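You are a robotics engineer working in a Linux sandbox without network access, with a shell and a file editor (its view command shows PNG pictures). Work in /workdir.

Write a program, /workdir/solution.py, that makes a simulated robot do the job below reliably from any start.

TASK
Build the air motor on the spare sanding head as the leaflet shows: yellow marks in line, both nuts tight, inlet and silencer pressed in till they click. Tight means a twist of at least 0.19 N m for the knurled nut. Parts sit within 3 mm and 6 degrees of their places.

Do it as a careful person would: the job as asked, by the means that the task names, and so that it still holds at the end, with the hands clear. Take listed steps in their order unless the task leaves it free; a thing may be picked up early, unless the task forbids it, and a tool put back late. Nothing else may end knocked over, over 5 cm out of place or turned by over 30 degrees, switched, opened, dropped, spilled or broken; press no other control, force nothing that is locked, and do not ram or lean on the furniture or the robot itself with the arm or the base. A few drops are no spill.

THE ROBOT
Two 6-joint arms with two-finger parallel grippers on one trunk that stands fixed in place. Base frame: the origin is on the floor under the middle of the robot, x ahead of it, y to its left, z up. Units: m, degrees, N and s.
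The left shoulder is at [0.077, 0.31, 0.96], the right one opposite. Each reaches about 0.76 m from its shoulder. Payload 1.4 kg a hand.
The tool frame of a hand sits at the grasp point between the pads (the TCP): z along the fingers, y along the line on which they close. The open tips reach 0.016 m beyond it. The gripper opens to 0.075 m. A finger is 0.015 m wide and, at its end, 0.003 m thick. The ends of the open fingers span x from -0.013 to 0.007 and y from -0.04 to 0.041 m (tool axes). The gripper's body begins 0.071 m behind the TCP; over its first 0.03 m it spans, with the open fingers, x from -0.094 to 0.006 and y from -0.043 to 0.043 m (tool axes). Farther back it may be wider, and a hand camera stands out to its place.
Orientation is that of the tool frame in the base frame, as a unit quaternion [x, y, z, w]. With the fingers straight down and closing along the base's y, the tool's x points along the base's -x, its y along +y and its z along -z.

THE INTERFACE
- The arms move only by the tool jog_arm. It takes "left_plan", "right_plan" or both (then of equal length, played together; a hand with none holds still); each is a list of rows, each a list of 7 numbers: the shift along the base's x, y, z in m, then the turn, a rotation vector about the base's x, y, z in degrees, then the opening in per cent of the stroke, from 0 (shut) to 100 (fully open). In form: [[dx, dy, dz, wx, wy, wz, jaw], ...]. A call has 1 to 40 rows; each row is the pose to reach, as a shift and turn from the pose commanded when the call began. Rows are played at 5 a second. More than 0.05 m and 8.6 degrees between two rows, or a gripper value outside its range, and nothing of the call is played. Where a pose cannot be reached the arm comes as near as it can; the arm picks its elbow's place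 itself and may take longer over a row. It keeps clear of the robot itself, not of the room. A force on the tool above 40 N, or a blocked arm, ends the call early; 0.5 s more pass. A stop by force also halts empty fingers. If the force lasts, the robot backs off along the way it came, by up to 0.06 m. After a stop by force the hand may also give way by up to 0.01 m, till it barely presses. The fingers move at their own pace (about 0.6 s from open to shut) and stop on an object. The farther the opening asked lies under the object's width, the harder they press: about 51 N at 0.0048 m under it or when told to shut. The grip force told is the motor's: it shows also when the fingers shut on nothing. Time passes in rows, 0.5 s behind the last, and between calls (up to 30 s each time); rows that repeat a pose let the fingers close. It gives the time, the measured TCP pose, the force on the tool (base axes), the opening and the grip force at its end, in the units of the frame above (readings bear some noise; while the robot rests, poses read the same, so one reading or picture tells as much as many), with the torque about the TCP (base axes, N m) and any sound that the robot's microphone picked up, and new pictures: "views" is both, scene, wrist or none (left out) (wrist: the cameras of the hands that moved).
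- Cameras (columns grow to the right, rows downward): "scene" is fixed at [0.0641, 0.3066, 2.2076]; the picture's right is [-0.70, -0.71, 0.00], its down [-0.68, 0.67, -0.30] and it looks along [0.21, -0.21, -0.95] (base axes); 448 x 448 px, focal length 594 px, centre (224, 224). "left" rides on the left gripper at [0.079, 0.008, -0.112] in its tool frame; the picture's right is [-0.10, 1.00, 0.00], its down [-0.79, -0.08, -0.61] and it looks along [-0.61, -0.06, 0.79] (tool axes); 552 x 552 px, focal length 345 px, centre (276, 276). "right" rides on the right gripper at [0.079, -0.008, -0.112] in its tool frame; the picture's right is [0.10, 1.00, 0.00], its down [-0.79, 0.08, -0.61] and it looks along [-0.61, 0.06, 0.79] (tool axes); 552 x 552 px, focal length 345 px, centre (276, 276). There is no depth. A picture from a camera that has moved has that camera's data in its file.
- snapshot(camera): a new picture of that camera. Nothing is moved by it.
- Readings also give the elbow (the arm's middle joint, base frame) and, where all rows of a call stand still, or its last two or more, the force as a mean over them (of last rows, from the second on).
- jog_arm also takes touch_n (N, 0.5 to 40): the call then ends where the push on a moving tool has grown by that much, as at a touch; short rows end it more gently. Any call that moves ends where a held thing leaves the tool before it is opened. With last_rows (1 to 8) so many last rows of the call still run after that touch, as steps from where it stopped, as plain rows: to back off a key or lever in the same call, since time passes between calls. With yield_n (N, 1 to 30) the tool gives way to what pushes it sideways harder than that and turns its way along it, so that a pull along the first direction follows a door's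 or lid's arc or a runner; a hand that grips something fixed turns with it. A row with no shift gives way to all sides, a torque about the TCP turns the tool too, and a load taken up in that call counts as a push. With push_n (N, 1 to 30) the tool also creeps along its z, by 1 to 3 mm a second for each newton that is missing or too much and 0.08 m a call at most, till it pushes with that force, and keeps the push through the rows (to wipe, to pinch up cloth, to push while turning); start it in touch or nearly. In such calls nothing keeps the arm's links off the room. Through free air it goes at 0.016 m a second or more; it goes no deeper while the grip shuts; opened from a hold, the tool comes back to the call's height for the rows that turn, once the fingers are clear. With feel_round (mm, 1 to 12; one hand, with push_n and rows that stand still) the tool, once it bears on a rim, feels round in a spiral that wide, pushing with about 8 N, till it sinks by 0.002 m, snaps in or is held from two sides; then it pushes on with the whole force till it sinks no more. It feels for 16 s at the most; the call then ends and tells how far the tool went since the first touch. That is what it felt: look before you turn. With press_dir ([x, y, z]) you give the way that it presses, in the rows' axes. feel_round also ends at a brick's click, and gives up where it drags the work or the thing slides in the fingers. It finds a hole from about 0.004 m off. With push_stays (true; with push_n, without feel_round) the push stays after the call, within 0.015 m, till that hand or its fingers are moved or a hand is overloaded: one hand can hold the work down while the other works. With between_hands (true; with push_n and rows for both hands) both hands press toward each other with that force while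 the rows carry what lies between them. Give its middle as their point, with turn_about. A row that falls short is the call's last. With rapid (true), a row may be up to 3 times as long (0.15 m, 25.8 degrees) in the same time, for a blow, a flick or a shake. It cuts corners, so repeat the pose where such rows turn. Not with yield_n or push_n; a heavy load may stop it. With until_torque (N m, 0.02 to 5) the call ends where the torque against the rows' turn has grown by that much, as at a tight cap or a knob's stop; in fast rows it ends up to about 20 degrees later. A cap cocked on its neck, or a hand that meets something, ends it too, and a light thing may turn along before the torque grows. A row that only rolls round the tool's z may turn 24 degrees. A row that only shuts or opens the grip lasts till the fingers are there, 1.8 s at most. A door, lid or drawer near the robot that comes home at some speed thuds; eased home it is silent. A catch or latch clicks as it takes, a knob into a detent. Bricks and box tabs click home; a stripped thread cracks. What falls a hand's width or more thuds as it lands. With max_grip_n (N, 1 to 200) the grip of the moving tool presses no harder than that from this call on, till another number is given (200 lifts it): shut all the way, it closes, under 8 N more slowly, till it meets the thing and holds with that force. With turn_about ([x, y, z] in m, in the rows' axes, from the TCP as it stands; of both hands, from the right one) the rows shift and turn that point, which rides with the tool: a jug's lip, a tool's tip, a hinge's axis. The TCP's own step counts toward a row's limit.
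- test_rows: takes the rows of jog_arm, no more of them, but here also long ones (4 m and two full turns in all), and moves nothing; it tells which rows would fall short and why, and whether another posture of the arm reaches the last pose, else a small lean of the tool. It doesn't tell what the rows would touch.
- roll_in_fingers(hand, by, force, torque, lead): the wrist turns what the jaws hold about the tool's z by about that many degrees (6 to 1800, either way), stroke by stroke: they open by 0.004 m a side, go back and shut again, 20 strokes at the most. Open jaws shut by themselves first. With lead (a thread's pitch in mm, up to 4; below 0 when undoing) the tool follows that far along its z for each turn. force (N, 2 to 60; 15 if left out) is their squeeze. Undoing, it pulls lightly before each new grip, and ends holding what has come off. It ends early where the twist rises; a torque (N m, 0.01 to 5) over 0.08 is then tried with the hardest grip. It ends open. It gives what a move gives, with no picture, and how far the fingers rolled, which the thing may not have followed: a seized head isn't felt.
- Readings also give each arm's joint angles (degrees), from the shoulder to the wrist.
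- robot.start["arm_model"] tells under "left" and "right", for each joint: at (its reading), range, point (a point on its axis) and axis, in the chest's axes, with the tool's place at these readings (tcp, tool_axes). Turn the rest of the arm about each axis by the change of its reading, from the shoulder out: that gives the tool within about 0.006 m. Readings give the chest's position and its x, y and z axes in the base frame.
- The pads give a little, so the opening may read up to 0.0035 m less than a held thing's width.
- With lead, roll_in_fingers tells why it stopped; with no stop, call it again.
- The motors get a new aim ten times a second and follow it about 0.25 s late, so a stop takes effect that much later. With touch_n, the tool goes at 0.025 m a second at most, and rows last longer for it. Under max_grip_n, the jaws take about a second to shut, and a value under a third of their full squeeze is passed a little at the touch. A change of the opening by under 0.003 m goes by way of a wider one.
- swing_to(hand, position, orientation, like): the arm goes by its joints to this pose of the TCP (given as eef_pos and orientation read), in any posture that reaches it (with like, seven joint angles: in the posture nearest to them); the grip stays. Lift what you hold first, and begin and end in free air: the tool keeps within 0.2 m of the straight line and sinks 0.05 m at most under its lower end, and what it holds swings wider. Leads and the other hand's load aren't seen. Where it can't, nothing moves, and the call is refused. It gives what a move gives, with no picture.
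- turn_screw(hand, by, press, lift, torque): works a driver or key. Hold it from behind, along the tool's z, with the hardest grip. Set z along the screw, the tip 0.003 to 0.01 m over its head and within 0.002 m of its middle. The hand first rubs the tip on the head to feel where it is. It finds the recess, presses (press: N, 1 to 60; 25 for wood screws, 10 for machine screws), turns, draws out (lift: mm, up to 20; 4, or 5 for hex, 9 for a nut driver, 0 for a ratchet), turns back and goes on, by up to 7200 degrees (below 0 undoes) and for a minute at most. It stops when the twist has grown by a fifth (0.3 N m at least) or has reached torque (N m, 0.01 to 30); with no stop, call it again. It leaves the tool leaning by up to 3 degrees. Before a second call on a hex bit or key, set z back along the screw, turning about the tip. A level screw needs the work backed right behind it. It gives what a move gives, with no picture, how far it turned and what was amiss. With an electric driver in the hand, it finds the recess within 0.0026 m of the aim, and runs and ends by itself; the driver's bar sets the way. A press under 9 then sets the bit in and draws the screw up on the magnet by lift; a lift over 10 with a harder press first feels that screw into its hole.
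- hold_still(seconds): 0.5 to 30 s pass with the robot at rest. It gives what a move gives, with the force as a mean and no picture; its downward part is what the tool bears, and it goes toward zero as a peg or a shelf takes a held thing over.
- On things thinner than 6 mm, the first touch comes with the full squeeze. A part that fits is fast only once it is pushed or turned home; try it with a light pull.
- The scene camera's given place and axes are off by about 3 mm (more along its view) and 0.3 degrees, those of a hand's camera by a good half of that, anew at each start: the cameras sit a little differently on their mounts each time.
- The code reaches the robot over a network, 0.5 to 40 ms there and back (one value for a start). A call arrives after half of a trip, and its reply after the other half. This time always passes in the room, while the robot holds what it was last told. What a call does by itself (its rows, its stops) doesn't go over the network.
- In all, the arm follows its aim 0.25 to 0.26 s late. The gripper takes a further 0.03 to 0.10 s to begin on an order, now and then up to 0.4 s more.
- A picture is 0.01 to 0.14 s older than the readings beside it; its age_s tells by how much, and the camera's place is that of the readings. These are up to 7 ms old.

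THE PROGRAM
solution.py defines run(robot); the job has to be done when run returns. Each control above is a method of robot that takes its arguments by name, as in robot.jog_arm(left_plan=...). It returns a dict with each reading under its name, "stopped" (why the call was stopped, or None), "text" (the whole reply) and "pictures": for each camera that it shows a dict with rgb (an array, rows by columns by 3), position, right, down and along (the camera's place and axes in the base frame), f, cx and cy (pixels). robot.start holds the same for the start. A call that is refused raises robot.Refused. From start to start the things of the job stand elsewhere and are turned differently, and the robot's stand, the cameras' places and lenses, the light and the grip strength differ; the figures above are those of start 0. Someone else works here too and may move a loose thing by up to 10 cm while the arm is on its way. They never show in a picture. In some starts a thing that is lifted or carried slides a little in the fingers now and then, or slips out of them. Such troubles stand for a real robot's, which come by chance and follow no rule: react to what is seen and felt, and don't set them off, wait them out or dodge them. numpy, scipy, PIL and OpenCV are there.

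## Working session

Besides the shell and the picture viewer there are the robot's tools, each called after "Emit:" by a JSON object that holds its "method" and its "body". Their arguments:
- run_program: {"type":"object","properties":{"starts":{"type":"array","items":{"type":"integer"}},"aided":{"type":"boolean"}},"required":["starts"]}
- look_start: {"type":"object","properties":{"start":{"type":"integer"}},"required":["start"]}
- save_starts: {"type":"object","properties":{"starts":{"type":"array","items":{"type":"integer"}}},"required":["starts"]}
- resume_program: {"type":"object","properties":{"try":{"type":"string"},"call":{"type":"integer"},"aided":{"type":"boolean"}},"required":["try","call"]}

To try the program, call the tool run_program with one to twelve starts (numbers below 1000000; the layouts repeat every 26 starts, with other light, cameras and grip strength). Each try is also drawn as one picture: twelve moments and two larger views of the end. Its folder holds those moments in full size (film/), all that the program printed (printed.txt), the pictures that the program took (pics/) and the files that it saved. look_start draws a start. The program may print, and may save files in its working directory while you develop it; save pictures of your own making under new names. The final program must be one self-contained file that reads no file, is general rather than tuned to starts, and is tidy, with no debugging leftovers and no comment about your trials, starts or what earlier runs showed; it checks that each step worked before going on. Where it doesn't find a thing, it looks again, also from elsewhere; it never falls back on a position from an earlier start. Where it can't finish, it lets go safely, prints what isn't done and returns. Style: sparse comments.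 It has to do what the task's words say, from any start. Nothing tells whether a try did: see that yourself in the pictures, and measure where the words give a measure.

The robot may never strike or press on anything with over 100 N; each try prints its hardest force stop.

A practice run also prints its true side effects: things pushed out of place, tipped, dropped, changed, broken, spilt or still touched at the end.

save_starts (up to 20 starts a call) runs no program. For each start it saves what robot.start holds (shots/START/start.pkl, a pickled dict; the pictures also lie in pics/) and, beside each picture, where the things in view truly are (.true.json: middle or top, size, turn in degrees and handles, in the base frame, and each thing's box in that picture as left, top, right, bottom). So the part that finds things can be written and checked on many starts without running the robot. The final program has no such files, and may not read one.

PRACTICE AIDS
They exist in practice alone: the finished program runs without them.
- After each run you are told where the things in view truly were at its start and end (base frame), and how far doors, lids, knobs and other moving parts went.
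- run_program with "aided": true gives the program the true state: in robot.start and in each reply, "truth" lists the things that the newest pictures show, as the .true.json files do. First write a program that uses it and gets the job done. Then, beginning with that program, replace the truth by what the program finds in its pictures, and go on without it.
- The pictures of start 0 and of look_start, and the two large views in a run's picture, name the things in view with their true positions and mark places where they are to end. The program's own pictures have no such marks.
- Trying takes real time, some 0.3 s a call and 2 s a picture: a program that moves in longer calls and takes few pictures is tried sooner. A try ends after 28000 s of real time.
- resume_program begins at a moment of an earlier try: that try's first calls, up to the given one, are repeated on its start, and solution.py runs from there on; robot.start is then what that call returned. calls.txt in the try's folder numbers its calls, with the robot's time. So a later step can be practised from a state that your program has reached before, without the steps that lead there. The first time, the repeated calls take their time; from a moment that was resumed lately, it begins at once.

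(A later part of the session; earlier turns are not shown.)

```bash
cd /workdir; cat src/h_survey.py src/i_locate.py src/j_grasps.py
```

```text
# ---------------------------------------------------------------- looking round

# Tool poses of the left hand high over the table: x, y, z, yaw and pitch. The right hand mirrors them.
LOOKOUTS = [(0.25, 0.33, 0.97, 0, -8), (0.34, 0.33, 1.0, 0, 8), (0.44, 0.33, 1.01, 0, 20), (0.55, 0.34, 1.01, 0, 30),
            (0.50, 0.12, 1.03, -20, 30), (0.42, 0.11, 1.02, -20, 14), (0.34, 0.10, 1.0, -15, 5), (0.25, 0.09, 0.97, -10, -6)]
REST = (0.29, 0.31, 1.0, 0, 10)


def tool_turn(yaw, pitch):
    return rot_z(yaw) @ rot_y(-pitch) @ DOWN


def posture(arm, x, y, z, yaw, pitch):
    side = SIDE[arm.hand]
    return np.clip(arm.inverse(shift(x, y * side, z) @ tool_turn(yaw * side * DEG, pitch * DEG)), arm.low - DEG, arm.high + DEG)


def head_lookouts(arm, head, count):
    """Postures, as unlike as possible, from which the camera sees the whole head from a safe height."""
    found = []
    for yaw, pitch, roll, distance in itertools.product(range(-120, 121, 20), range(-20, 61, 10), (-15, 0, 15), (0.25, 0.33)):
        R = tool_turn(yaw * DEG, pitch * DEG) @ rot_x(roll * DEG)
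        T = shift(*(head[:3, 3] + 0.04 * UP - apply(R, arm.mount[:3, 3] + distance * np.array([-0.3, 0, 0.95])))) @ R
        q, body = arm.inverse(T), apply(T, [[0, 0, 0], [0.11, 0, -0.12], [-0.09, 0, -0.1]]) - head[:3, 3]
        if (arm.margin(q) > 2 * DEG and body[:, 2].min() > 0.19 and body[:, 0].max() < 0.1
                and (SIDE[arm.hand] * (body[:, 1] + head[1, 3])).min() > -0.12):
            found.append(q)
    chosen = [arm.q]
    while found and len(chosen) <= count:
        chosen.append(max(found, key=lambda q: min(norm((q - c) * [3, 2, 2, 1.5, 1.5, 0.7]) for c in chosen)))
    return sorted(chosen[1:], key=lambda q: q[5])


def glide(arm, q, floor=0.93):
    """Goes to a posture through the free air above everything on the table."""
    path = arm.joint_path(arm.q, q)
    for step in path[:-1]:
        step[1] -= max(floor - arm.forward(step)[2, 3], 0) / 0.3
    arm.follow(path)


def sight_head(arm, view, head):
    view.camera, view.mount = arm.camera_at(view.motor), arm.mount
    fit = (follow_head(view, head) if arm.sightings else None) or recognise_head(view)
    if fit:
        arm.sightings.append((view.motor, inv(view.camera) @ fit.pose, fit.covariance))
    return fit


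def look_round(arm, head):
    """Pictures one half of the table and calibrates the arm on the head. Returns the views and the head's pose."""
    freedom = spread(60, 0, 0, 6) if head is None else spread(0, 0, 0, 0)
    views = []
    for opening in (2 * MM, FULL_OPENING):
        arm.opening = opening
        for lookout in LOOKOUTS:
            glide(arm, posture(arm, *lookout))
            views.append(arm.view())
            fit = sight_head(arm, views[-1], head) if lookout[3] or opening == FULL_OPENING else None
            if fit and head is None:
                head = shift(*fit.pose[:2, 3], TABLE_Z) @ rot_z(yaw_of(fit.pose))
        if head is not None:
            break
    else:
        raise Failure("the sanding head was not found")
    arm.opening, close_views = FULL_OPENING, []
    for q in head_lookouts(arm, head, 8):
        if arm.sightings:
            head = arm.calibrate(head, freedom)
        glide(arm, np.clip(q, arm.low, arm.high))
        close_views.append(arm.view())
        sight_head(arm, close_views[-1], head)
    glide(arm, posture(arm, *REST))
    if len(arm.sightings) < 3:
        raise Failure(f"the {arm.hand} camera did not make out the head")
    head = arm.calibrate(head, freedom)
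    arm.find_fingers(close_views)
    return views + close_views, arm.calibrate(head, freedom)
# ---------------------------------------------------------------- placing known things in pictures

def best_fit(fits):
    return max(fits, key=lambda fit: (fit.support - 0.4) * fit.count - 0.3 * fit.surprise ** 2)


def fit_resting(views, part, radius, in_holder=False):
    """A part that rests near its last known pose, on the table or in a holder whose pose is known."""
    wide, angular = radius > 8 * MM, part.kind not in ROUND or tilt_of(part.pose) > 1
    if in_holder:
        start = search(views, part.shape, part.pose, 4 * MM, 0.4 * MM)[0]
        return best_fit(Fit(views, part.shape, part.pose, spread(1.5, 0.2, 2, 4 * angular), start=T) for T in (start, part.pose))
    found = [search(views, part.shape, nudged(part.pose, [0, 0, z * MM, 0, 0, a * DEG]), radius, max(0.5 * MM, radius / 16))
             for z in ((-4, 0, 4) if wide else (0,)) for a in ((-4, 0, 4) if wide and angular else (0,))]
    starts = [T for T, _ in sorted(found, key=lambda f: -f[1])[:3]] + [part.pose]
    freedom = spread(radius / MM / 2, 2.5 if wide else 1.5, 0.5, 4 * angular)
    return best_fit(Fit(views, part.shape, part.pose, freedom, (4, 3, 2, 1.5), start) for start in starts)


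def fit_held(views, shape, own, in_hand, loose):
    """A part between the fingers of the hand that took the own view; if loose, it may have slid and swung in them."""
    guess = own.tool @ in_hand
    scale = np.array([3, 0.8, 3, 1.5, 4, 1.5] if loose else [0.8, 0.5, 0.8, 1, 2, 1]) * np.repeat([MM, DEG], 3)
    R, lever = own.tool[:3, :3], guess[:3, 3] - apply(own.tool, FINGERTIP * 0.8)
    freedom = np.block([[R, np.cross(R.T, lever).T], [np.zeros((3, 3)), R]]) * scale
    fit = Fit(views, shape, guess, freedom, (5, 4, 3, 2, 1.5) if loose else (3, 2, 1.5))
    if loose:
        sight = unit(fit.pose[:3, 3] - own.camera[:3, 3])
        fit = best_fit([fit] + [Fit(views, shape, guess, freedom, start=shift(*(d * MM * sight)) @ fit.pose) for d in (-8, -4, 4, 8)])
    if loose and fit.support < 0.65:
        moves = [np.array([x, 0, z, 0, a, 0]) for x, z, a in itertools.product((-1.3, 0, 1.3), repeat=3)]
        freedom = freedom * [1, 1, 1, 1, 2.5, 1]
        fit = best_fit([fit] + [Fit(views, shape, guess, freedom, (5, 3, 2, 1.5), nudged(guess, freedom @ m)) for m in moves])
    return fit


def fit_seated(views, part, seat, highest):
    """A part somewhere on the upright line over its seat."""
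    if not GRIPS[part.kind].symmetry:
        seat = seat @ rot_z(yaw_of(inv(seat) @ part.pose))
    heights = np.arange(0, highest + 2 * MM, 1.5 * MM)
    scores = [edge_scores(views, part.shape, shift(z=z) @ seat, np.zeros((1, 4)))[0] for z in heights]
    heights = {0.0, *heights[np.argsort(scores)[-3:]]}
    fit = best_fit(Fit(views, part.shape, shift(z=z) @ seat, spread(0.7, 1.5, 1.5, 3)) for z in heights)
    if part.kind == "bearing" and fit.support < 0.75:
        cocked = [shift(z=z * MM) @ seat @ rot_z(a * DEG) @ rot_x(14 * DEG) for z in (3, 6, 9) for a in range(0, 360, 60)]
        fit = best_fit([fit] + [Fit(views, part.shape, T, spread(1.5, 2, 6, 0)) for T in cocked])
    return fit


def place_camera(view, head, built):
    """Corrects a view's camera by the head in it."""
    arm = view.arm
    J = jacobian(arm.hand, arm.q, apply(arm.into_base, head[:3, 3]))
    freedom = np.hstack([J * 0.12 * DEG, spread(0.8, 0.8, 0.05, 0.05)])
    marks = screw_marks(view, head, 4)
    start = search([view], HEAD, head, 4 * MM, 0.5 * MM)[0] if len(marks) < 2 else head
    fit = Fit([view], HEAD, head, freedom, (5, 3, 2, 1.5), start, marks)
    log('   camera', arm.hand[0], (gap(fit.pose @ shift(z=.12), head @ shift(z=.12)) / U).round(1), round(fit.support, 2), fit.count, len(marks), level=2)  #D
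    if fit.support > 0.4:
        view.camera = head @ inv(fit.pose) @ view.camera


def refit_mate(views, mate):
    """Corrects the pose of a part on the motor that has some play."""
    rotor = mate.kind == "rotor"
    freedom = spread(0.5, 0.3, 2 if mate.kind == "shaft" else 0.3, 15 if rotor else 1)
    fit = best_fit(Fit(views, ROTOR_TOP if rotor else mate.shape, mate.pose, freedom, (3, 2, 1.5), mate.pose @ rot_z(a * DEG))
                   for a in (range(-32, 33, 8) if rotor else (0,)))
    log('  mate', (gap(fit.pose, mate.pose) / U).round(1), round(fit.support, 2), fit.count, level=2)  #D
    if fit.support > 0.45 and fit.count > 20:
        mate.pose = fit.pose
# ---------------------------------------------------------------- choosing grasps

# width and height of the fingertips (mm), squeeze (N), weight (N), angle after which the part looks the same (degrees)
Grip = collections.namedtuple("Grip", "width height squeeze weight symmetry")
GRIPS = {
    "bearing": Grip(26, 3.5, 45, 0.3, 0), "shaft": Grip(10, 44, 25, 0.4, 0), "plate": Grip(58, 2.5, 45, 3.9, 180),
    "rotor": Grip(40, 10, 30, 2.2, 0), "cylinder": Grip(58, 10, 45, 2.8, 360), "vane": Grip(10.8, 22, 30, 0, 180),
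    "cover": Grip(58, 4, 45, 2.1, 360), "washer": Grip(17, -2.5, 10, 0, 0), "nut": Grip(24.5, 7, 20, 0.2, 0),
    "inlet": Grip(15, 15, 40, 0.2, 0), "silencer": Grip(16, 18, 40, 0.1, 0),
}
PRESS_RADII = {"bearing": 9.5, "plate": 20, "rotor": 14, "cylinder": 26.5, "cover": 21, "washer": 6.5, "nut": 8}
Grasp = collections.namedtuple("Grasp", "score arm tool opening")
WORKABLE, GOOD = 0.3, 0.9


def heading(arm, point):
    return np.arctan2(*(point - arm_base(arm.hand))[1::-1])


def spins(kind, step=15):
    return [rot_z(a * DEG) for a in range(0, 360, GRIPS[kind].symmetry or step)]


def pinch(height, pitch, offset=0.0, azimuth=np.pi / 2, deep=False):
    """The tool's pose, in a part's frame, with the lowest corner of the fingertips at that height."""
    along = (-1.5 if deep else 3.5) * MM * np.clip(pitch / (25 * DEG), -1, 1)
    lift = 6 * MM * np.sin(abs(pitch)) - along * np.sin(pitch)
    return shift(0, offset, height + lift) @ tool_turn(azimuth, pitch) @ shift(-along, 0, -FINGERTIP[2])


def holds(kind):
    """Ways to hold a part, each with a factor that tells how well it is liked."""
    grip = GRIPS[kind]
    offsets = (0, -10, 10, -20, 20) if grip.width > 50 else (0,)
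    azimuths = (90, -90) if grip.symmetry == 360 else (90,)
    deep = SHAPES[kind].height > (grip.height + 15) * MM
    return [(pinch(grip.height * MM, pitch * DEG, offset * MM, azimuth * DEG, deep), 1 - (offset / 32) ** 2 - abs(pitch) / 300)
            for pitch in range(-40, 61, 5) for offset in offsets for azimuth in azimuths]


def best_pick(space, kind, T, hold):
    """The best way to take a part at T with the given hold."""
    best, width = Grasp(0.0, space.arm, None, 0), GRIPS[kind].width * MM
    for spin in spins(kind):
        tool = T @ spin @ hold
        for play, liking in ((18 * MM, 1.0), (9 * MM, 0.6)):
            opening = min(width + play, FULL_OPENING)
            score = liking * space.comfort(tool, opening)
            for rise in (0.015, 0.035):
                if score > best.score:
                    q = space.arm.reach(shift(z=rise) @ tool)
                    score = min(score, liking * space.clearance(q, opening, footing=True))
            if score > best.score:
                best = Grasp(score, space.arm, tool, opening)
            if score > 1.2 or score <= -1:
                break
    return best


class Place:
    """Where a part is to go: its pose there, how far above that it first meets something, and how far it may slide alone.

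    onward lists moves that the hand must be able to make with the part before it lets go.
    """

    def __init__(self, kind, T, entry=0.0, drops=(0,), mate=None, onward=()):
        self.kind, self.pose, self.entry, self.drops = kind, T, entry * MM, np.array(drops) * MM
        self.mate, self.onward = mate, onward

    def best(self, space, hold, step=15):
        """The score, the part's pose and the drop of the best way to bring it here with the given hold."""
        best = 0.0, None, 0.0
        opening = GRIPS[self.kind].width * MM
        for spin in spins(self.kind, step):
            tool = self.pose @ spin @ hold
            above = space.comfort(shift(z=self.entry + 10 * MM) @ tool, opening)
            for drop in self.drops:
                liking = 1 - (drop - self.drops[0]) / 0.07
                score = liking * above
                for move in (np.eye(4), *self.onward):
                    if score > best[0]:
                        score = min(score, liking * space.comfort(shift(z=drop) @ move @ tool, opening))
                if score > best[0]:
                    best = score, self.pose @ spin, drop
        return best


RELEASE = 3.2 * MM


def place_scores(spaces, place):
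    """The holds that can bring a part to the place, the best first: (score, space, hold)."""
    scored = [(liking * place.best(space, hold)[0], space, hold) for space in spaces for hold, liking in holds(place.kind)]
    return sorted((s for s in scored if s[0] > WORKABLE), key=lambda s: -s[0])


def both(a, b):
    return 0.0 if min(a, b) <= 0 else (2 / (a ** -3 + b ** -3)) ** (1 / 3)


def direct_grasp(kind, T, scored, floor=0.0):
    """The best grasp of a part at T among the scored holds."""
    best = Grasp(floor, None, None, 0)
    for score, space, hold in scored:
        if both(score, 2) <= best.score:
            break
        grasp = best_pick(space, kind, T, hold)
        if both(score, grasp.score) > best.score:
            best = grasp._replace(score=both(score, grasp.score))
    return best


def best_touch(spaces, points):
    """How shut fingers best bear on all the points from above; the tool's pose is given for a point at the origin."""
    best = Grasp(0.0, None, None, 0)
    for space, yaw, pitch in itertools.product(spaces, range(-60, 61, 15), range(-20, 61, 10)):
        hold = pinch(0, pitch * DEG, 0, yaw * DEG + heading(space.arm, points[0]))
        score = liking = 1.6 * (1 - abs(pitch) / 200 - abs(yaw) / 600)
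        for point in points:
            if score > best.score:
                score = min(score, liking / 1.6 * space.comfort(shift(*point) @ hold, 0))
        if score > best.score:
            best = Grasp(score, space.arm, hold, 0)
    return best


def best_sweep(spaces, seat, opening):
    """The arm, the hold and the two ends of the widest arc through which a nut over the seat can be turned."""
    sweeps = []
    for space, pitch in itertools.product(spaces, range(0, 51, 5)):
        hold = pinch(GRIPS["nut"].height * MM, pitch * DEG, 0, heading(space.arm, seat))

        def free(angle):
            tools = [shift(*(seat + z * UP)) @ rot_z(angle) @ hold for z in (0, 8 * MM)]
            return all(space.arm.inverse(T)[2] > 46 * DEG and space.comfort(T, opening) > 0.5 for T in tools)

        ends = [max(itertools.takewhile(free, way * np.arange(0, 81, 5) * DEG), key=abs, default=0.0) for way in (-1, 1)]
        sweeps.append((ends[1] - ends[0] - pitch ** 2 / 50 * DEG, space.arm, hold, *ends))
    return max(sweeps, key=lambda sweep: sweep[0])[1:]
```

```bash
cd /workdir; cat src/k_hands.py
```

```text
# ---------------------------------------------------------------- handling parts

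class Bench:
    """The two arms and all that stands on the table."""

    def __init__(self, robot):
        self.arms = [Arm(robot, hand) for hand in SIDE]
        self.arms[0].other, self.arms[1].other = self.arms[::-1]
        self.things, self.walls, self.head = [], np.zeros((0, 3)), None

    def space(self, arm, without=(), postures=()):
        away = [a.held for a in self.arms] + list(without)
        return Space(arm, [t for t in self.things if t not in away], self.walls, postures or [posture(arm.other, *REST)])

    def travel(self, arm, q, opening=None, without=()):
        """Goes to a posture; the other arm makes room if it has to."""
        other = arm.other
        arm.opening = arm.opening if opening is None else opening
        width = max(arm.opening, arm.width)
        for last_try in (False, True):
            space = self.space(arm, without, [other.q])
            try:
                if not last_try and space.clearance(q, width) < min(1, self.space(arm, without).clearance(q, width)):
                    raise Failure("the other arm is in the way")
                stops = space.route(arm.q, q, width, 1.5 if last_try else 0.3)
                break
            except Failure:
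                if last_try:
                    raise
                self.park(other)
        self.run_through(arm, stops)

    def run_through(self, arm, stops):
        path = [q for a, b in zip(stops, stops[1:]) for q in arm.joint_path(a, b, 0.03 if arm.held else 0.04)]
        path.insert(-1, 0.7 * path[-1] + 0.3 * ([stops[0]] + path)[-2])
        arm.trim = np.zeros(3)
        if not arm.follow(path, ease=True) or np.abs(arm.q - stops[-1]).max() > 8 * DEG:
            raise Failure(f"the {arm.hand} arm stopped on its way")

    def park(self, arm):
        rest = posture(arm, *REST)
        if np.abs(arm.q - rest).max() > 5 * DEG:
            self.run_through(arm, self.space(arm, postures=[arm.other.q]).route(arm.q, rest, arm.width, 1.5))

    def look(self, arm, subject):
        """A picture that knows what may hide the subject."""
        view, other = arm.view(), arm.other
        eye = view.camera[:3, 3]
        line = eye + np.linspace(0.1, 1, 10)[:, None] * (subject.middle - eye)
        view.screens = [(t.shape, t.pose) for t in self.things if t is not subject and t.kind != "leaflet"
                        and norm(line - t.middle).min() < t.shape.reach + t.shape.height / 2 + subject.shape.reach + 0.02]
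        view.screens.append((hand_shape(other.width), other.tool))
        return view

    def relocate(self, arm, part, radius):
        """Corrects the pose of a part at rest from a new picture; a hidden part goes by its holder, or stays as it was."""
        view, holder = self.look(arm, part), self.holder(part)
        if holder:
            fit = fit_resting([view], holder, radius)
            holder = holder if fit.support > 0.4 else None
        if holder:
            for thing in [t for t in self.things if self.holder(t) is holder] + [holder]:
                thing.pose = fit.pose @ inv(holder.pose) @ thing.pose
        fit = fit_resting([view], part, radius, bool(holder))
        log('  relocate', part.kind, (gap(fit.pose, part.pose) / U).round(1), round(fit.support, 2), fit.count, keep=([view], part, fit.pose), level=2)  #D
        if fit.count >= 10 and fit.support > 0.45:
            part.pose = fit.pose
        elif fit.count >= 20 and not (holder and fit.support > 0.1):
            raise Lost(f"the {part.kind} is not where it was")

    def holder(self, part):
        """The block or board that a part rests on, if any."""
        for thing in self.things:
            if thing.kind in ("block", "board") and thing is not part and part.pose[2, 3] > thing.pose[2, 3] + 3 * MM:
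                if thing.shape.distance(apply(inv(thing.pose), [part.pose[:3, 3]]))[0] < 4 * MM:
                    return thing
        return None

    def pick(self, part, grasp):
        arm, grip, hold = grasp.arm, GRIPS[part.kind], inv(part.pose) @ grasp.tool
        rise = max(0.035, part.cloud[:, 2].max() + 0.02 - apply(grasp.tool, FINGERTIP)[2])
        self.travel(arm, arm.reach(shift(z=rise) @ grasp.tool), grasp.opening)
        self.relocate(arm, part, 14 * MM)
        thin = np.ptp(part.cloud[:, 2]) < 0.012
        arm.land(shift(z=2 * MM * thin) @ part.pose @ hold, rise - 0.01)
        for attempt in range(6):
            if attempt < 2:
                self.relocate(arm, part, 4 * MM)
            miss = apply(part.pose @ hold, FINGERTIP) - apply(arm.tool, FINGERTIP)
            log('  pick miss', (miss / MM).round(1), (gap(part.pose @ hold, arm.tool)[3:] / DEG).round(1))  #D
            if attempt == 5 or max(norm(miss[:2]) / 1.7, abs(miss[2]) / (0.7 if thin else 1.5)) < (1 + 0.25 * attempt) * MM:
                break
            arm.land(part.pose @ hold)
        arm.grip(0, grip.squeeze)
        log('  width', round(arm.width / MM, 1), arm.reply[arm.hand + '_finger_force'])  #D
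        if abs(arm.width / MM + 1.2 - grip.width) > 3.2:
            arm.grip(grasp.opening)
            arm.go(shift(z=rise) @ arm.tool)
            raise Lost(f"the fingers missed the {part.kind}")
        arm.in_hand = inv(arm.tool) @ part.pose
        arm.in_hand[1, 3] = inv(hold)[1, 3]
        arm.held, arm.force, arm.force_point = part, grip.weight * UP, apply(inv(arm.tool), part.middle)
        arm.go(shift(z=0.04) @ arm.tool, 0.01)

    def watch(self, arm, point, postures, part):
        """Brings the other hand's camera to where it sees the point from the side while the arm works there."""
        eye = arm.other
        space, tool = self.space(eye, [part], postures), arm.forward(postures[0])
        sight = unit(point - apply(tool, arm.mount[:3, 3]))
        screens = [(hand_shape(GRIPS[part.kind].width * MM), inv(tool)), (STUDS, inv(self.head))]
        screens += [(t.shape, inv(t.pose)) for t in self.things if t.built and t.cloud[:, 2].max() > point[2] + 4 * MM]

        def merit(camera):
            ray, distance = unit(point - camera[:3, 3]), norm(point - camera[:3, 3])
            across = unit(np.cross(UP, ray))
            probes = point + MM * np.array([a * across + z * UP for a in (-10, -5, 0, 5, 10) for z in (2, 9, 16)])
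            hidden = np.any([shape.hides(apply(into, camera[:3, 3]), apply(into, probes), 0) for shape, into in screens], axis=0)
            backed = STUDS.hides(apply(inv(self.head), point + ray), apply(inv(self.head), probes), 0)
            return (1.5 * min(norm(np.cross(ray, sight)), 0.85) - 1.5 * hidden.mean() - 0.4 * backed.mean()
                    - 0.9 * abs(ray[2] + 0.6) - 3 * distance - 2 * norm(ray - camera[:3, 2]) ** 2)

        found, towards = [], heading(eye, point)
        for yaw, pitch, distance, aim in itertools.product(range(-60, 61, 12), (-8, 4, 14, 24, 34), (0.21, 0.24, 0.28, 0.33), (0, 0.2)):
            R = tool_turn(towards + yaw * DEG, pitch * DEG)
            T = shift(*(point - apply(R @ eye.mount, distance * np.array([0, -aim, 1])))) @ R
            q = eye.inverse(T)
            if eye.margin(q) > 0:
                found.append((merit(T @ eye.mount), q))
        found.append((merit(eye.tool @ eye.mount) + (0.12 if eye.opening == FULL_OPENING else -9), eye.q))
        for _, q in sorted(found, key=lambda f: -f[0]):
            if space.clearance(q, FULL_OPENING) > 2:
                if np.abs(q - eye.q).max() > 0:
                    self.travel(eye, q, FULL_OPENING)
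                return

    def views_of_head(self, subject, arms=None):
        """Pictures from both hands, their cameras placed by what they see of the head."""
        views = []
        for arm in arms or self.arms:
            view = self.look(arm, subject)
            screens = view.screens
            view.screens = [s for s in screens if s[0] is not HEAD] + [(subject.shape, subject.pose)]
            place_camera(view, self.head, [(t.shape, t.pose) for t in self.things if t.built and t is not subject])
            view.screens = screens
            views.append(view)
        return views

    def locate_held(self, arm, loose, mate=None):
        """Measures where the held part and its mate are."""
        part = arm.held
        part.pose = arm.tool @ arm.in_hand
        views = self.views_of_head(part)
        own = views[self.arms.index(arm)]
        hidden = part.kind == "washer"
        fit = fit_held(views, part.shape, own, arm.in_hand, loose and not hidden)
        if not (loose or hidden) and (fit.support < 0.75 or fit.surprise > 1.5):
            fit = max(fit, fit_held(views, part.shape, own, arm.in_hand, True), key=lambda f: f.support)
        log('  held', (gap(inv(own.tool) @ fit.pose, arm.in_hand) / U).round(1), round(fit.support, 2), fit.count, keep=(views, part, fit.pose), level=2)  #D
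        if fit.support < 0.35:
            raise Lost(f"the {part.kind} is not seen in the fingers")
        part.pose, arm.in_hand = fit.pose, inv(own.tool) @ fit.pose
        if mate:
            for view in views:
                view.screens = [s for s in view.screens if s[1] is not mate.pose] + [(part.shape, part.pose)]
            refit_mate(views, mate)
        return inv(arm.tool) @ fit.pose

    def engage(self, arm, goal, depth, mate):
        """Lines the held part up over the goal, where it first meets its counterpart, and rubs it in."""
        part = arm.held
        on_mate = inv(mate.pose) @ goal if mate else None
        if mate and mate.kind == "shaft":
            on_mate[:2, 3] = 0
        for attempt in range(12):
            carried = self.locate_held(arm, attempt == 0, mate)
            if mate:
                goal = upright(mate.pose @ on_mate)
            if not GRIPS[part.kind].symmetry:
                goal = goal @ rot_z(yaw_of(inv(goal) @ part.pose))
            miss = gap(goal, part.pose)
            log(' engage', (miss / U).round(1))  #D
            if miss[2] > depth and norm(miss[:2]) < min(1.5 * MM + 1.2 * miss[2], 8 * MM):
                return carried, goal
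            if attempt or norm(miss[3:]) > 1.5 * DEG or norm(miss[:2]) > 4 * MM:
                arm.land(shift(z=5 * MM) @ goal @ inv(carried))
            if attempt < 11:
                push = 1.3 if part.kind == "bearing" else 2.5
                arm.rub(goal @ inv(carried), (3.5, 4.5, 6, 5, 7.5)[attempt % 5] * MM, push, (-1) ** attempt)
        raise Failure(f"the {part.kind} did not go in")

    def slide(self, arm, carried, goal):
        """Leads the engaged part straight down to the goal. Returns how far it stays short of it."""
        part = arm.held
        if not GRIPS[part.kind].symmetry:
            goal = goal @ rot_z(yaw_of(inv(goal) @ part.pose))
        stalls = 0
        while True:
            height = (arm.tool @ carried)[2, 3] - goal[2, 3]
            if height < 2 * MM or stalls > 1:
                return height
            aim = max(height - 0.022, 0)
            start, end = (shift(z=z) @ goal @ inv(carried) for z in (height, aim))
            arm.follow(arm.line_path(start, end, 0.005))
            if (arm.tool @ carried)[2, 3] - goal[2, 3] > aim + 3 * MM:
                arm.shake()
            log('  slide', (gap(arm.tool @ carried, goal) / U).round(1), round(aim / MM))  #D
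            stalls += (arm.tool @ carried)[2, 3] - goal[2, 3] > height - 2 * MM

    def let_go(self, arm, carried, rise):
        """Eases the arm, opens the fingers and draws them straight up."""
        part = arm.held
        arm.force = np.zeros(3)
        arm.relax()
        part.pose = arm.tool @ carried
        space, width = self.space(arm), GRIPS[part.kind].width * MM
        plays = [play for play in (10 * MM, 6 * MM) if space.clearance(arm.q, width + play, footing=True) > 0.9]
        arm.grip(width + max(plays + [RELEASE]))
        arm.held = None
        arm.go(shift(z=rise) @ arm.tool, 0.015)

    def inspect(self, part, seat, highest, arms=None):
        """Measures how a part that was let go lies over its seat: shift and turn."""
        views = self.views_of_head(part, arms)
        for view in views:
            view.screens = [(shape, shift(z=-1.2 * MM) @ T) for shape, T in view.screens]
        fit = fit_seated(views, part, seat, highest)
        log('  inspect', (gap(fit.pose, seat) / U).round(1), round(fit.support, 2), fit.count, keep=(views, part, fit.pose))  #D
        part.pose = fit.pose
        return fit

    def press(self, part, depth):
        """Bears on the high side of a part with shut fingers."""
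        spots = PRESS_RADII.get(part.kind, 0) * MM * np.array([[np.cos(a), np.sin(a), 0] for a in np.arange(12) * np.pi / 6])
        spots[:, 2] = [max(p.z1 for p in part.shape.solids if p.flat_gap(apply(p.into, spot)) < 0) for spot in spots]
        spots = np.unique(apply(part.pose, spots), axis=0)
        spots = spots[spots[:, 2] > spots[:, 2].max() - max(0.4 * MM, 0.2 * np.ptp(spots[:, 2]))]
        spaces = [self.space(arm, [part]) for arm in self.arms]
        touch, spot = max(((best_touch(spaces, [s + 0.02 * UP, s - min(depth, 6 * MM) * UP]), s) for s in spots), key=lambda t: t[0].score)
        arm = touch.arm
        if not arm:
            raise Failure(f"no hand can press the {part.kind} down")
        log('  PRESS', part.kind, arm.hand, round(touch.score, 2), round(depth / MM, 1), level=0)  #D
        on = shift(*spot) @ touch.tool
        above = shift(z=max(0.03, self.at(0, 0, STUD_TOP + 15)[2, 3] - spot[2])) @ on
        self.watch(arm, spot, [arm.reach(on), arm.reach(above)], part)
        self.travel(arm, arm.reach(above), MM)
        arm.land(shift(z=5 * MM) @ on, above[2, 3] - on[2, 3] - 0.015)
        arm.force_point = FINGERTIP
        arm.rub(shift(z=-min(depth, 4 * MM)) @ on, 3 * MM, 2.5)
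        arm.go(above)

    def settle(self, part, seat, highest):
        """Makes sure that a part that was let go lies on its seat, and presses it there if it hangs.

        Returns False if the part is not there at all.
        """
        for attempt in range(6):
            seen = self.inspect(part, seat, highest).support > 0.4
            for arm in self.arms:
                if not seen:
                    self.park(arm)
                    self.watch(arm, apply(seat, part.shape.height * UP), [arm.q], part)
                    seen = self.inspect(part, seat, highest, [arm.other]).support > 0.35
            if not seen:
                return False
            height, slack = part.pose[2, 3] - seat[2, 3], (1.7 + 0.25 * attempt) * MM
            if height < slack and tilt_of(part.pose) * part.shape.reach < slack:
                return True
            self.press(part, max(height, 0))
        raise Failure(f"the {part.kind} does not go down to its seat")
```

```bash
cd /workdir; cat src/m_job.py
```

```text
# ---------------------------------------------------------------- the leaflet's steps

THREAD_PITCH, NUT_TWIST = 1.25 * MM, 0.26


class Job(Bench):
    def survey(self):
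        for arm in sorted(self.arms, key=lambda a: -abs(a.tool[1, 3])):
            arm.swing(posture(arm, *REST))
        views = []
        for arm in self.arms:
            seen, self.head = look_round(arm, self.head)
            views += seen
        self.things = [Thing("head", self.head, HEAD)]
        self.take_stock(views)
        self.walls = np.array([[0, -1, self.head[1, 3] + 0.58]])
        keep_survey(self, views)  #D

    def take_stock(self, views):
        self.things = [t for t in self.things if t.built or t.kind == "head"] + stock_from_truth(self)

    def look_again(self):
        ROBOT.truth.clear()  #D
        views = []
        for arm in self.arms:
            arm.opening = 2 * MM
            for lookout in LOOKOUTS:
                glide(arm, posture(arm, *lookout))
                views.append(arm.view())
            glide(arm, posture(arm, *REST))
        self.take_stock(views)
        keep_survey(self, views, ROBOT.n)  #D

    def recover(self):
        """Draws the hands back after a mishap and, if they are empty, looks where everything is now."""
        for arm in sorted(self.arms, key=lambda a: -a.tool[2, 3]):
            if arm.held and arm.width < (GRIPS[arm.held.kind].width - 5) * MM:
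                arm.held = None
            arm.force = GRIPS[arm.held.kind].weight * UP if arm.held else np.zeros(3)
            if not arm.held and arm.width > arm.opening + 2 * MM:
                arm.grip(arm.width + 2 * RELEASE)
            low = self.at(0, 0, STUD_TOP + 45)[2, 3] - apply(arm.tool, FINGERTIP)[2]
            if low > 0:
                arm.go(shift(z=low if flat_distance(arm.tool, self.head) < 0.07 else min(low, 0.06)) @ arm.tool, 0.01)
            self.park(arm)
        if not any(arm.held for arm in self.arms):
            self.look_again()

    def attempt(self, step):
        for last in (False, False, False, True):
            try:
                return step()
            except Failure as trouble:
                log('TROUBLE', trouble, level=-1); dump_state()  #D
                if last:
                    raise
                self.recover()

    def at(self, x, y, z):
        return self.head @ shift(x * MM, y * MM, z * MM)

    def built(self, kind):
        return [t for t in self.things if t.kind == kind and t.built]

    def free_spots(self, part):
        """Places on the table where the part can be put down, the handiest first."""
        tree = cKDTree(np.vstack([t.cloud[:, :2] for t in self.things if t is not part]))
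        front = max(self.head[0, 3] - 0.215 + part.shape.reach, 0.25)
        grid = np.array(list(itertools.product(np.arange(front, 0.58, 0.02), np.arange(-0.42, 0.43, 0.02))))
        room = tree.query(grid)[0] - part.shape.reach
        merit = np.minimum(room, 0.06) - 0.06 * norm(grid - part.pose[:2, 3]) - 0.1 * np.abs(grid[:, 0] - 0.42)
        spots = []
        for k in np.argsort(-merit):
            if room[k] > 0.012 and all(norm(grid[k] - spot) > 0.09 for spot in spots):
                spots.append(grid[k])
        return [shift(*spot, TABLE_Z) for spot in spots]

    def plan_detour(self, part, spaces, scored, floor):
        """A grasp and a place on the table from which the part can be taken better."""
        best = Grasp(floor, None, None, 0), None
        picks = [(best_pick(space, part.kind, part.pose, hold), liking, space, hold) for space in spaces for hold, liking in holds(part.kind)]
        picks = sorted((p for p in picks if p[0].score > 0), key=lambda p: -p[0].score * p[1])[:24]
        for spot, yaw in itertools.product(self.free_spots(part)[:8], range(0, GRIPS[part.kind].symmetry or 1, 45)):
            place, there = Place(part.kind, spot @ rot_z(yaw * DEG), 15), Grasp(0.0, None, None, 0)
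            for grasp, liking, space, hold in picks:
                if liking * both(grasp.score, 1.8) > max(there.score, best[0].score / 1.2):
                    score = liking * both(grasp.score, place.best(space, hold)[0])
                    there = max(there, grasp._replace(score=score), key=lambda g: g.score)
            if both(there.score, 2) > best[0].score:
                score = both(there.score, direct_grasp(part.kind, place.pose, scored).score)
                if score > best[0].score:
                    best = there._replace(score=score), place
            if picks and best[0].score > min(1.4, picks[0][0].score):
                break
        return best

    def put_down(self, arm, place):
        part, hold = arm.held, inv(arm.in_hand)
        seat = place.best(self.space(arm), hold, 5)[1]
        if seat is None:
            raise Failure(f"the {part.kind} cannot be put down as it is held")
        self.travel(arm, arm.reach(shift(z=0.04) @ seat @ hold))
        arm.go(shift(z=-6 * MM) @ seat @ hold, 0.006)
        self.let_go(arm, arm.in_hand, 0.05)
        part.pose = shift(*part.pose[:2, 3], TABLE_Z) @ rot_z(yaw_of(part.pose))
        self.relocate(arm, part, 14 * MM)
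        self.park(arm)

    def unload(self, arm):
        """Puts what the hand holds on a free spot of the table."""
        part, space = arm.held, self.space(arm)
        places = [Place(part.kind, spot @ rot_z(yaw * DEG), 15) for spot in self.free_spots(part)[:8]
                  for yaw in range(0, GRIPS[part.kind].symmetry or 1, 30)]
        self.put_down(arm, max(places, key=lambda place: min(place.best(space, inv(arm.in_hand))[0], 1.4)))

    def riders(self, part):
        """The loose things that rest on a part or lean on it."""
        return [t for t in self.things if t.kind in GRIPS and not t.built and t.middle[2] > part.middle[2] + 3 * MM
                and part.shape.distance(apply(inv(part.pose), t.cloud - 5 * MM * UP)).min() < -1.5 * MM]

    def set_aside(self, part):
        spaces = [self.space(arm, [part]) for arm in self.arms]
        grasp, stop = self.plan_detour(part, spaces, place_scores(spaces, Place(part.kind, self.at(0, 0, STUD_TOP + 20))), 0.0)
        if not stop:
            raise Failure(f"the {part.kind} cannot be moved out of the way")
        log('ASIDE', part.kind, part.pose[:3, 3].round(3), stop.pose[:2, 3].round(2), grasp.arm.hand, round(grasp.score, 2), level=0)  #D
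        self.pick(part, grasp)
        self.put_down(grasp.arm, stop)

    def fetch(self, place):
        """Takes up a part so that it can go to the place."""
        kind, options = place.kind, []
        for arm in self.arms:
            if arm.held and arm.held.kind == kind and place.best(self.space(arm), inv(arm.in_hand), 5)[0] > 0:
                return arm
            if arm.held:
                self.unload(arm)
        scored = place_scores([self.space(arm) for arm in self.arms], place)
        for part in self.things:
            if part.kind == kind and not part.built:
                riders = self.riders(part)
                spaces = {arm: self.space(arm, [part] + riders) for arm in self.arms}
                ranked = [(score, spaces[space.arm], hold) for score, space, hold in scored]
                options.append((direct_grasp(kind, part.pose, ranked), part, riders, list(spaces.values()), ranked))
        if not options:
            raise Lost(f"no {kind} is to be seen")
        if not scored:
            raise Failure(f"no hand reaches the place of the {kind}")
        grasp, part, riders, spaces, ranked = max(options, key=lambda o: o[0].score * (0.5 if o[2] else 1))
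        if riders:
            self.set_aside(riders[0])
            return self.fetch(place)
        if grasp.score < min(WORKABLE if kind in TIPPY else GOOD, 0.8 * scored[0][0]):
            first, stop = self.plan_detour(part, spaces, ranked, 1.25 * grasp.score)
            if stop:
                log('DETOUR', kind, part.pose[:3, 3].round(3), stop.pose[:2, 3].round(2), first.arm.hand, round(first.score, 2), level=0)  #D
                self.pick(part, first)
                self.put_down(first.arm, stop)
                grasp = direct_grasp(kind, part.pose, ranked)
        if not grasp.arm:
            raise Failure(f"no grasp takes the {kind} to its place")
        log('FETCH', part.kind, part.pose[:3, 3].round(3), grasp.arm.hand, round(grasp.score, 2), 'pitch', round(np.arcsin(-grasp.tool[2, 0]) / DEG), level=0)  #D
        self.pick(part, grasp)
        return grasp.arm

    def insert(self, place):
        """Fetches a part and leads it into its place, without letting go."""
        arm = self.fetch(place)
        part, hold, space = arm.held, inv(arm.in_hand), self.space(arm)
        _, seat, drop = place.best(space, hold, 5)
        if seat is None:
            raise Failure(f"the {part.kind} cannot be put in as it is held")
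        entry = shift(z=place.entry) @ seat
        postures = [arm.reach(shift(z=z) @ seat @ hold) for z in (place.entry + 3 * MM, drop, place.entry + 0.04)]
        self.watch(arm, entry[:3, 3], postures, part)
        clear = max(place.entry + 0.02, self.at(0, 0, STUD_TOP + 14)[2, 3] - seat[2, 3])
        self.travel(arm, arm.reach(shift(z=clear) @ seat @ hold))
        arm.land(shift(z=9 * MM) @ entry @ hold)
        carried, entry = self.engage(arm, entry, np.interp(place.entry - drop, (3 * MM, 7 * MM), (0.8 * MM, 3.8 * MM)), place.mate)
        seat = shift(z=-place.entry) @ entry
        if part.kind == "rotor":
            seat[:3, 3] = place.pose[:3, 3]
        self.slide(arm, carried, shift(z=drop) @ seat)
        return arm, carried, seat

    def leave(self, arm, carried):
        part = arm.held
        top = max(self.at(0, 0, STUD_TOP)[2, 3], (arm.tool @ carried)[2, 3] + part.shape.height)
        self.let_go(arm, carried, top + 0.015 - apply(arm.tool, FINGERTIP)[2])
        part.built = True
        return part

    def stack(self, kind, y, z, entry, drops, mate=None):
        place = Place(kind, self.at(0, y, z), entry, drops, mate and self.built(mate)[0])
        arm, carried, seat = self.insert(place)
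        return self.leave(arm, carried), place.pose @ rot_z(yaw_of(inv(self.head) @ seat)), place.entry

    def vane(self):
        """Puts a vane into the slot across from the vane block, and with it turns the rotor on to the next slot."""
        rotor, side = self.built("rotor")[0], np.sign(np.mean([t.pose[1, 3] for t in self.things if t.kind == "block"]) - self.head[1, 3])
        self.built("shaft")[0].pose = shift(*rotor.pose[:2, 3], self.at(0, 0, 58)[2, 3])
        slots = [upright(rotor.pose) @ rot_z(72 * k * DEG) for k in range(5)]
        slots = [s for s in slots if all(flat_distance(s @ shift(15 * MM), vane.pose) > 9 * MM for vane in self.built("vane"))]
        slot = min(slots, key=lambda s: abs(wrap(yaw_of(s) + side * 114 * DEG)))
        angle = wrap(-side * 160 * DEG - yaw_of(slot)) if len(slots) > 1 else 0.0
        turns = [slot @ rot_z(a) @ inv(slot) for a in np.linspace(0, angle, 2 + int(abs(angle) / (4 * DEG)))]
        play = 3.1 + 2.1 * np.cos(yaw_of(inv(self.head) @ slot))
        place = Place("vane", slot @ shift((14.3 + min(play / 2, 1.3)) * MM), 30, (23, 25), rotor, turns[::-8])
        arm, carried, seat = self.insert(place)
        log('  turn rotor', round(yaw_of(slot) / DEG), round(angle / DEG))  #D
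        arm.follow([arm.reach(shift(z=place.drops[0]) @ move @ seat @ inv(carried)) for move in turns])
        for thing in [rotor] + self.built("vane"):
            thing.pose = turns[-1] @ thing.pose
        return self.leave(arm, carried), turns[-1] @ seat, place.entry

    def tighten(self, y):
        """Runs a nut down stroke by stroke; near its seat the strokes go in short pieces, till the twist is there."""
        seat, opening = self.at(0, y, 138), 34 * MM
        nut = min(self.built("nut"), key=lambda t: flat_distance(t.pose, seat))
        arm, hold, last, first = best_sweep([self.space(a, [nut]) for a in self.arms], seat[:3, 3], opening)
        if first - last < 20 * DEG:
            raise Failure("no hand has room to turn the nut")
        height = nut.pose[2, 3] - seat[2, 3]

        def tool(angle, rise=0.0):
            return shift(*seat[:3, 3]) @ shift(z=max(height, 0) + rise) @ rot_z(angle) @ hold

        def arc(a, b):
            return np.linspace(a, b, 2 + int(abs(a - b) / (7.5 * DEG)))[1:]

        self.watch(arm, seat[:3, 3], [arm.reach(tool(a, z)) for a in np.r_[0, np.linspace(first, last, 9)] for z in (0, 0.035)], nut)
        self.travel(arm, arm.reach(tool(0, 0.035)), opening)
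        arm.land(tool(0), 0.025)
        angle, idle, squeeze, near = 0.0, [0.06], 34, False
        for stroke in range(70):
            near = near or height < 0.8 * MM
            begin, end = np.clip((first, last), -35 * DEG, 35 * DEG) if near else (first, last)
            arm.follow([arm.reach(tool(a)) for a in arc(angle, begin)], ease=True)
            if stroke % 4 == 3:
                self.inspect(nut, seat, 0.012)
                height = nut.pose[2, 3] - seat[2, 3]
                near = near and height < 1.5 * MM
            arm.grip(0, squeeze if near else 20)
            arm.force, arm.force_point = -3 * UP * (height > 6.5 * MM), FINGERTIP
            angles, twists = arc(begin, end), []
            for piece in np.array_split(angles, max(len(angles) // 2, 1) if near else 1):
                arm.follow([arm.reach(tool(a)) for a in piece])
                angle = piece[-1]
                twists.append(arm.twist(seat[:3, 3]) - np.median(idle))
                if twists[-1] > NUT_TWIST or arm.width < 0.02 or np.sum(np.greater(twists, NUT_TWIST / 2)) > 2:
                    break
            log('  stroke', stroke, round(height / MM, 1), round((begin - angle) / DEG), np.round(twists, 2), round(np.median(idle), 2), squeeze * near, arm.width)  #D
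            tight, resisted = near and twists[-1] > NUT_TWIST, max(twists) > NUT_TWIST / 2 or arm.width < 0.02
            arm.force = np.zeros(3)
            arm.relax()
            arm.grip(opening)
            if tight:
                arm.go(tool(angle, 0.035))
                self.inspect(nut, seat, 0.012)
                if nut.pose[2, 3] - seat[2, 3] > 1.5 * MM:
                    raise Failure("the nut binds above its seat")
                return
            if resisted:
                near, squeeze = True, min(squeeze + 8 * near, 60)
            else:
                height -= (begin - angle) / (2 * np.pi) * THREAD_PITCH
                idle += [twists[-1] + np.median(idle)] * (not near)
        raise Failure("the nut does not get tight")

    def fitting(self, kind, x):
        cover = self.built("cover")[0]
        for arm in self.arms:
            arm.heard.clear()
        arm, carried, seat = self.insert(Place(kind, upright(cover.pose) @ shift(x * MM, 0, 15 * MM), 12, (0,), cover))
        goal = seat @ inv(carried)
        for push in (8, 16, 24):
            if not any("snap" in sound or "click" in sound for sound in arm.heard):
                log('  push', push)  #D
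                arm.force, arm.force_point = -push * UP, carried[:3, 3]
                arm.go(goal)
        clicked = any("snap" in sound or "click" in sound for sound in arm.heard)
        part = self.leave(arm, carried)
        return None if clicked else (part, seat @ shift(z=2 * MM), 0.012)

    def carry_out(self, step):
        """Does a step. If it gives back a part and its seat, that is checked, and the step is done again if the part is gone."""
        for _ in range(3):
            placed = self.attempt(step)
            if not placed or self.attempt(functools.partial(self.settle, *placed)):
                return
            log('TROUBLE', placed[0].kind, 'gone', level=-1)  #D
            self.things.remove(placed[0])
            self.recover()
        raise Failure("the part does not stay in its place")

    def steps(self):
        return ([lambda: self.stack("bearing", 0, 62, 8, (5,)),
                 lambda: self.stack("shaft", 0, 58, 12, (1,)),
                 lambda: self.stack("plate", 0, 70, 81, (1, 10, 20)),
                 lambda: self.stack("rotor", 0, 80, 48, (1, 8), "shaft"),
                 lambda: self.stack("cylinder", 0, 80, 71, (1, 8))] + [self.vane] * 5 +
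                [lambda: self.stack("plate", 0, 110, 41, (1,)),
                 lambda: self.stack("bearing", 0, 120, 8, (1,), "shaft"),
                 lambda: self.stack("cover", 0, 120, 31, (1,)),
                 lambda: self.stack("washer", 36, 136, 15, (4,)),
                 lambda: self.stack("washer", -36, 136, 15, (4,)),
                 lambda: self.stack("nut", 36, 145.5, 5.5, (0,)), lambda: self.tighten(36),
                 lambda: self.stack("nut", -36, 145.5, 5.5, (0,)), lambda: self.tighten(-36),
                 lambda: self.fitting("inlet", -16), lambda: self.fitting("silencer", 16)])
```

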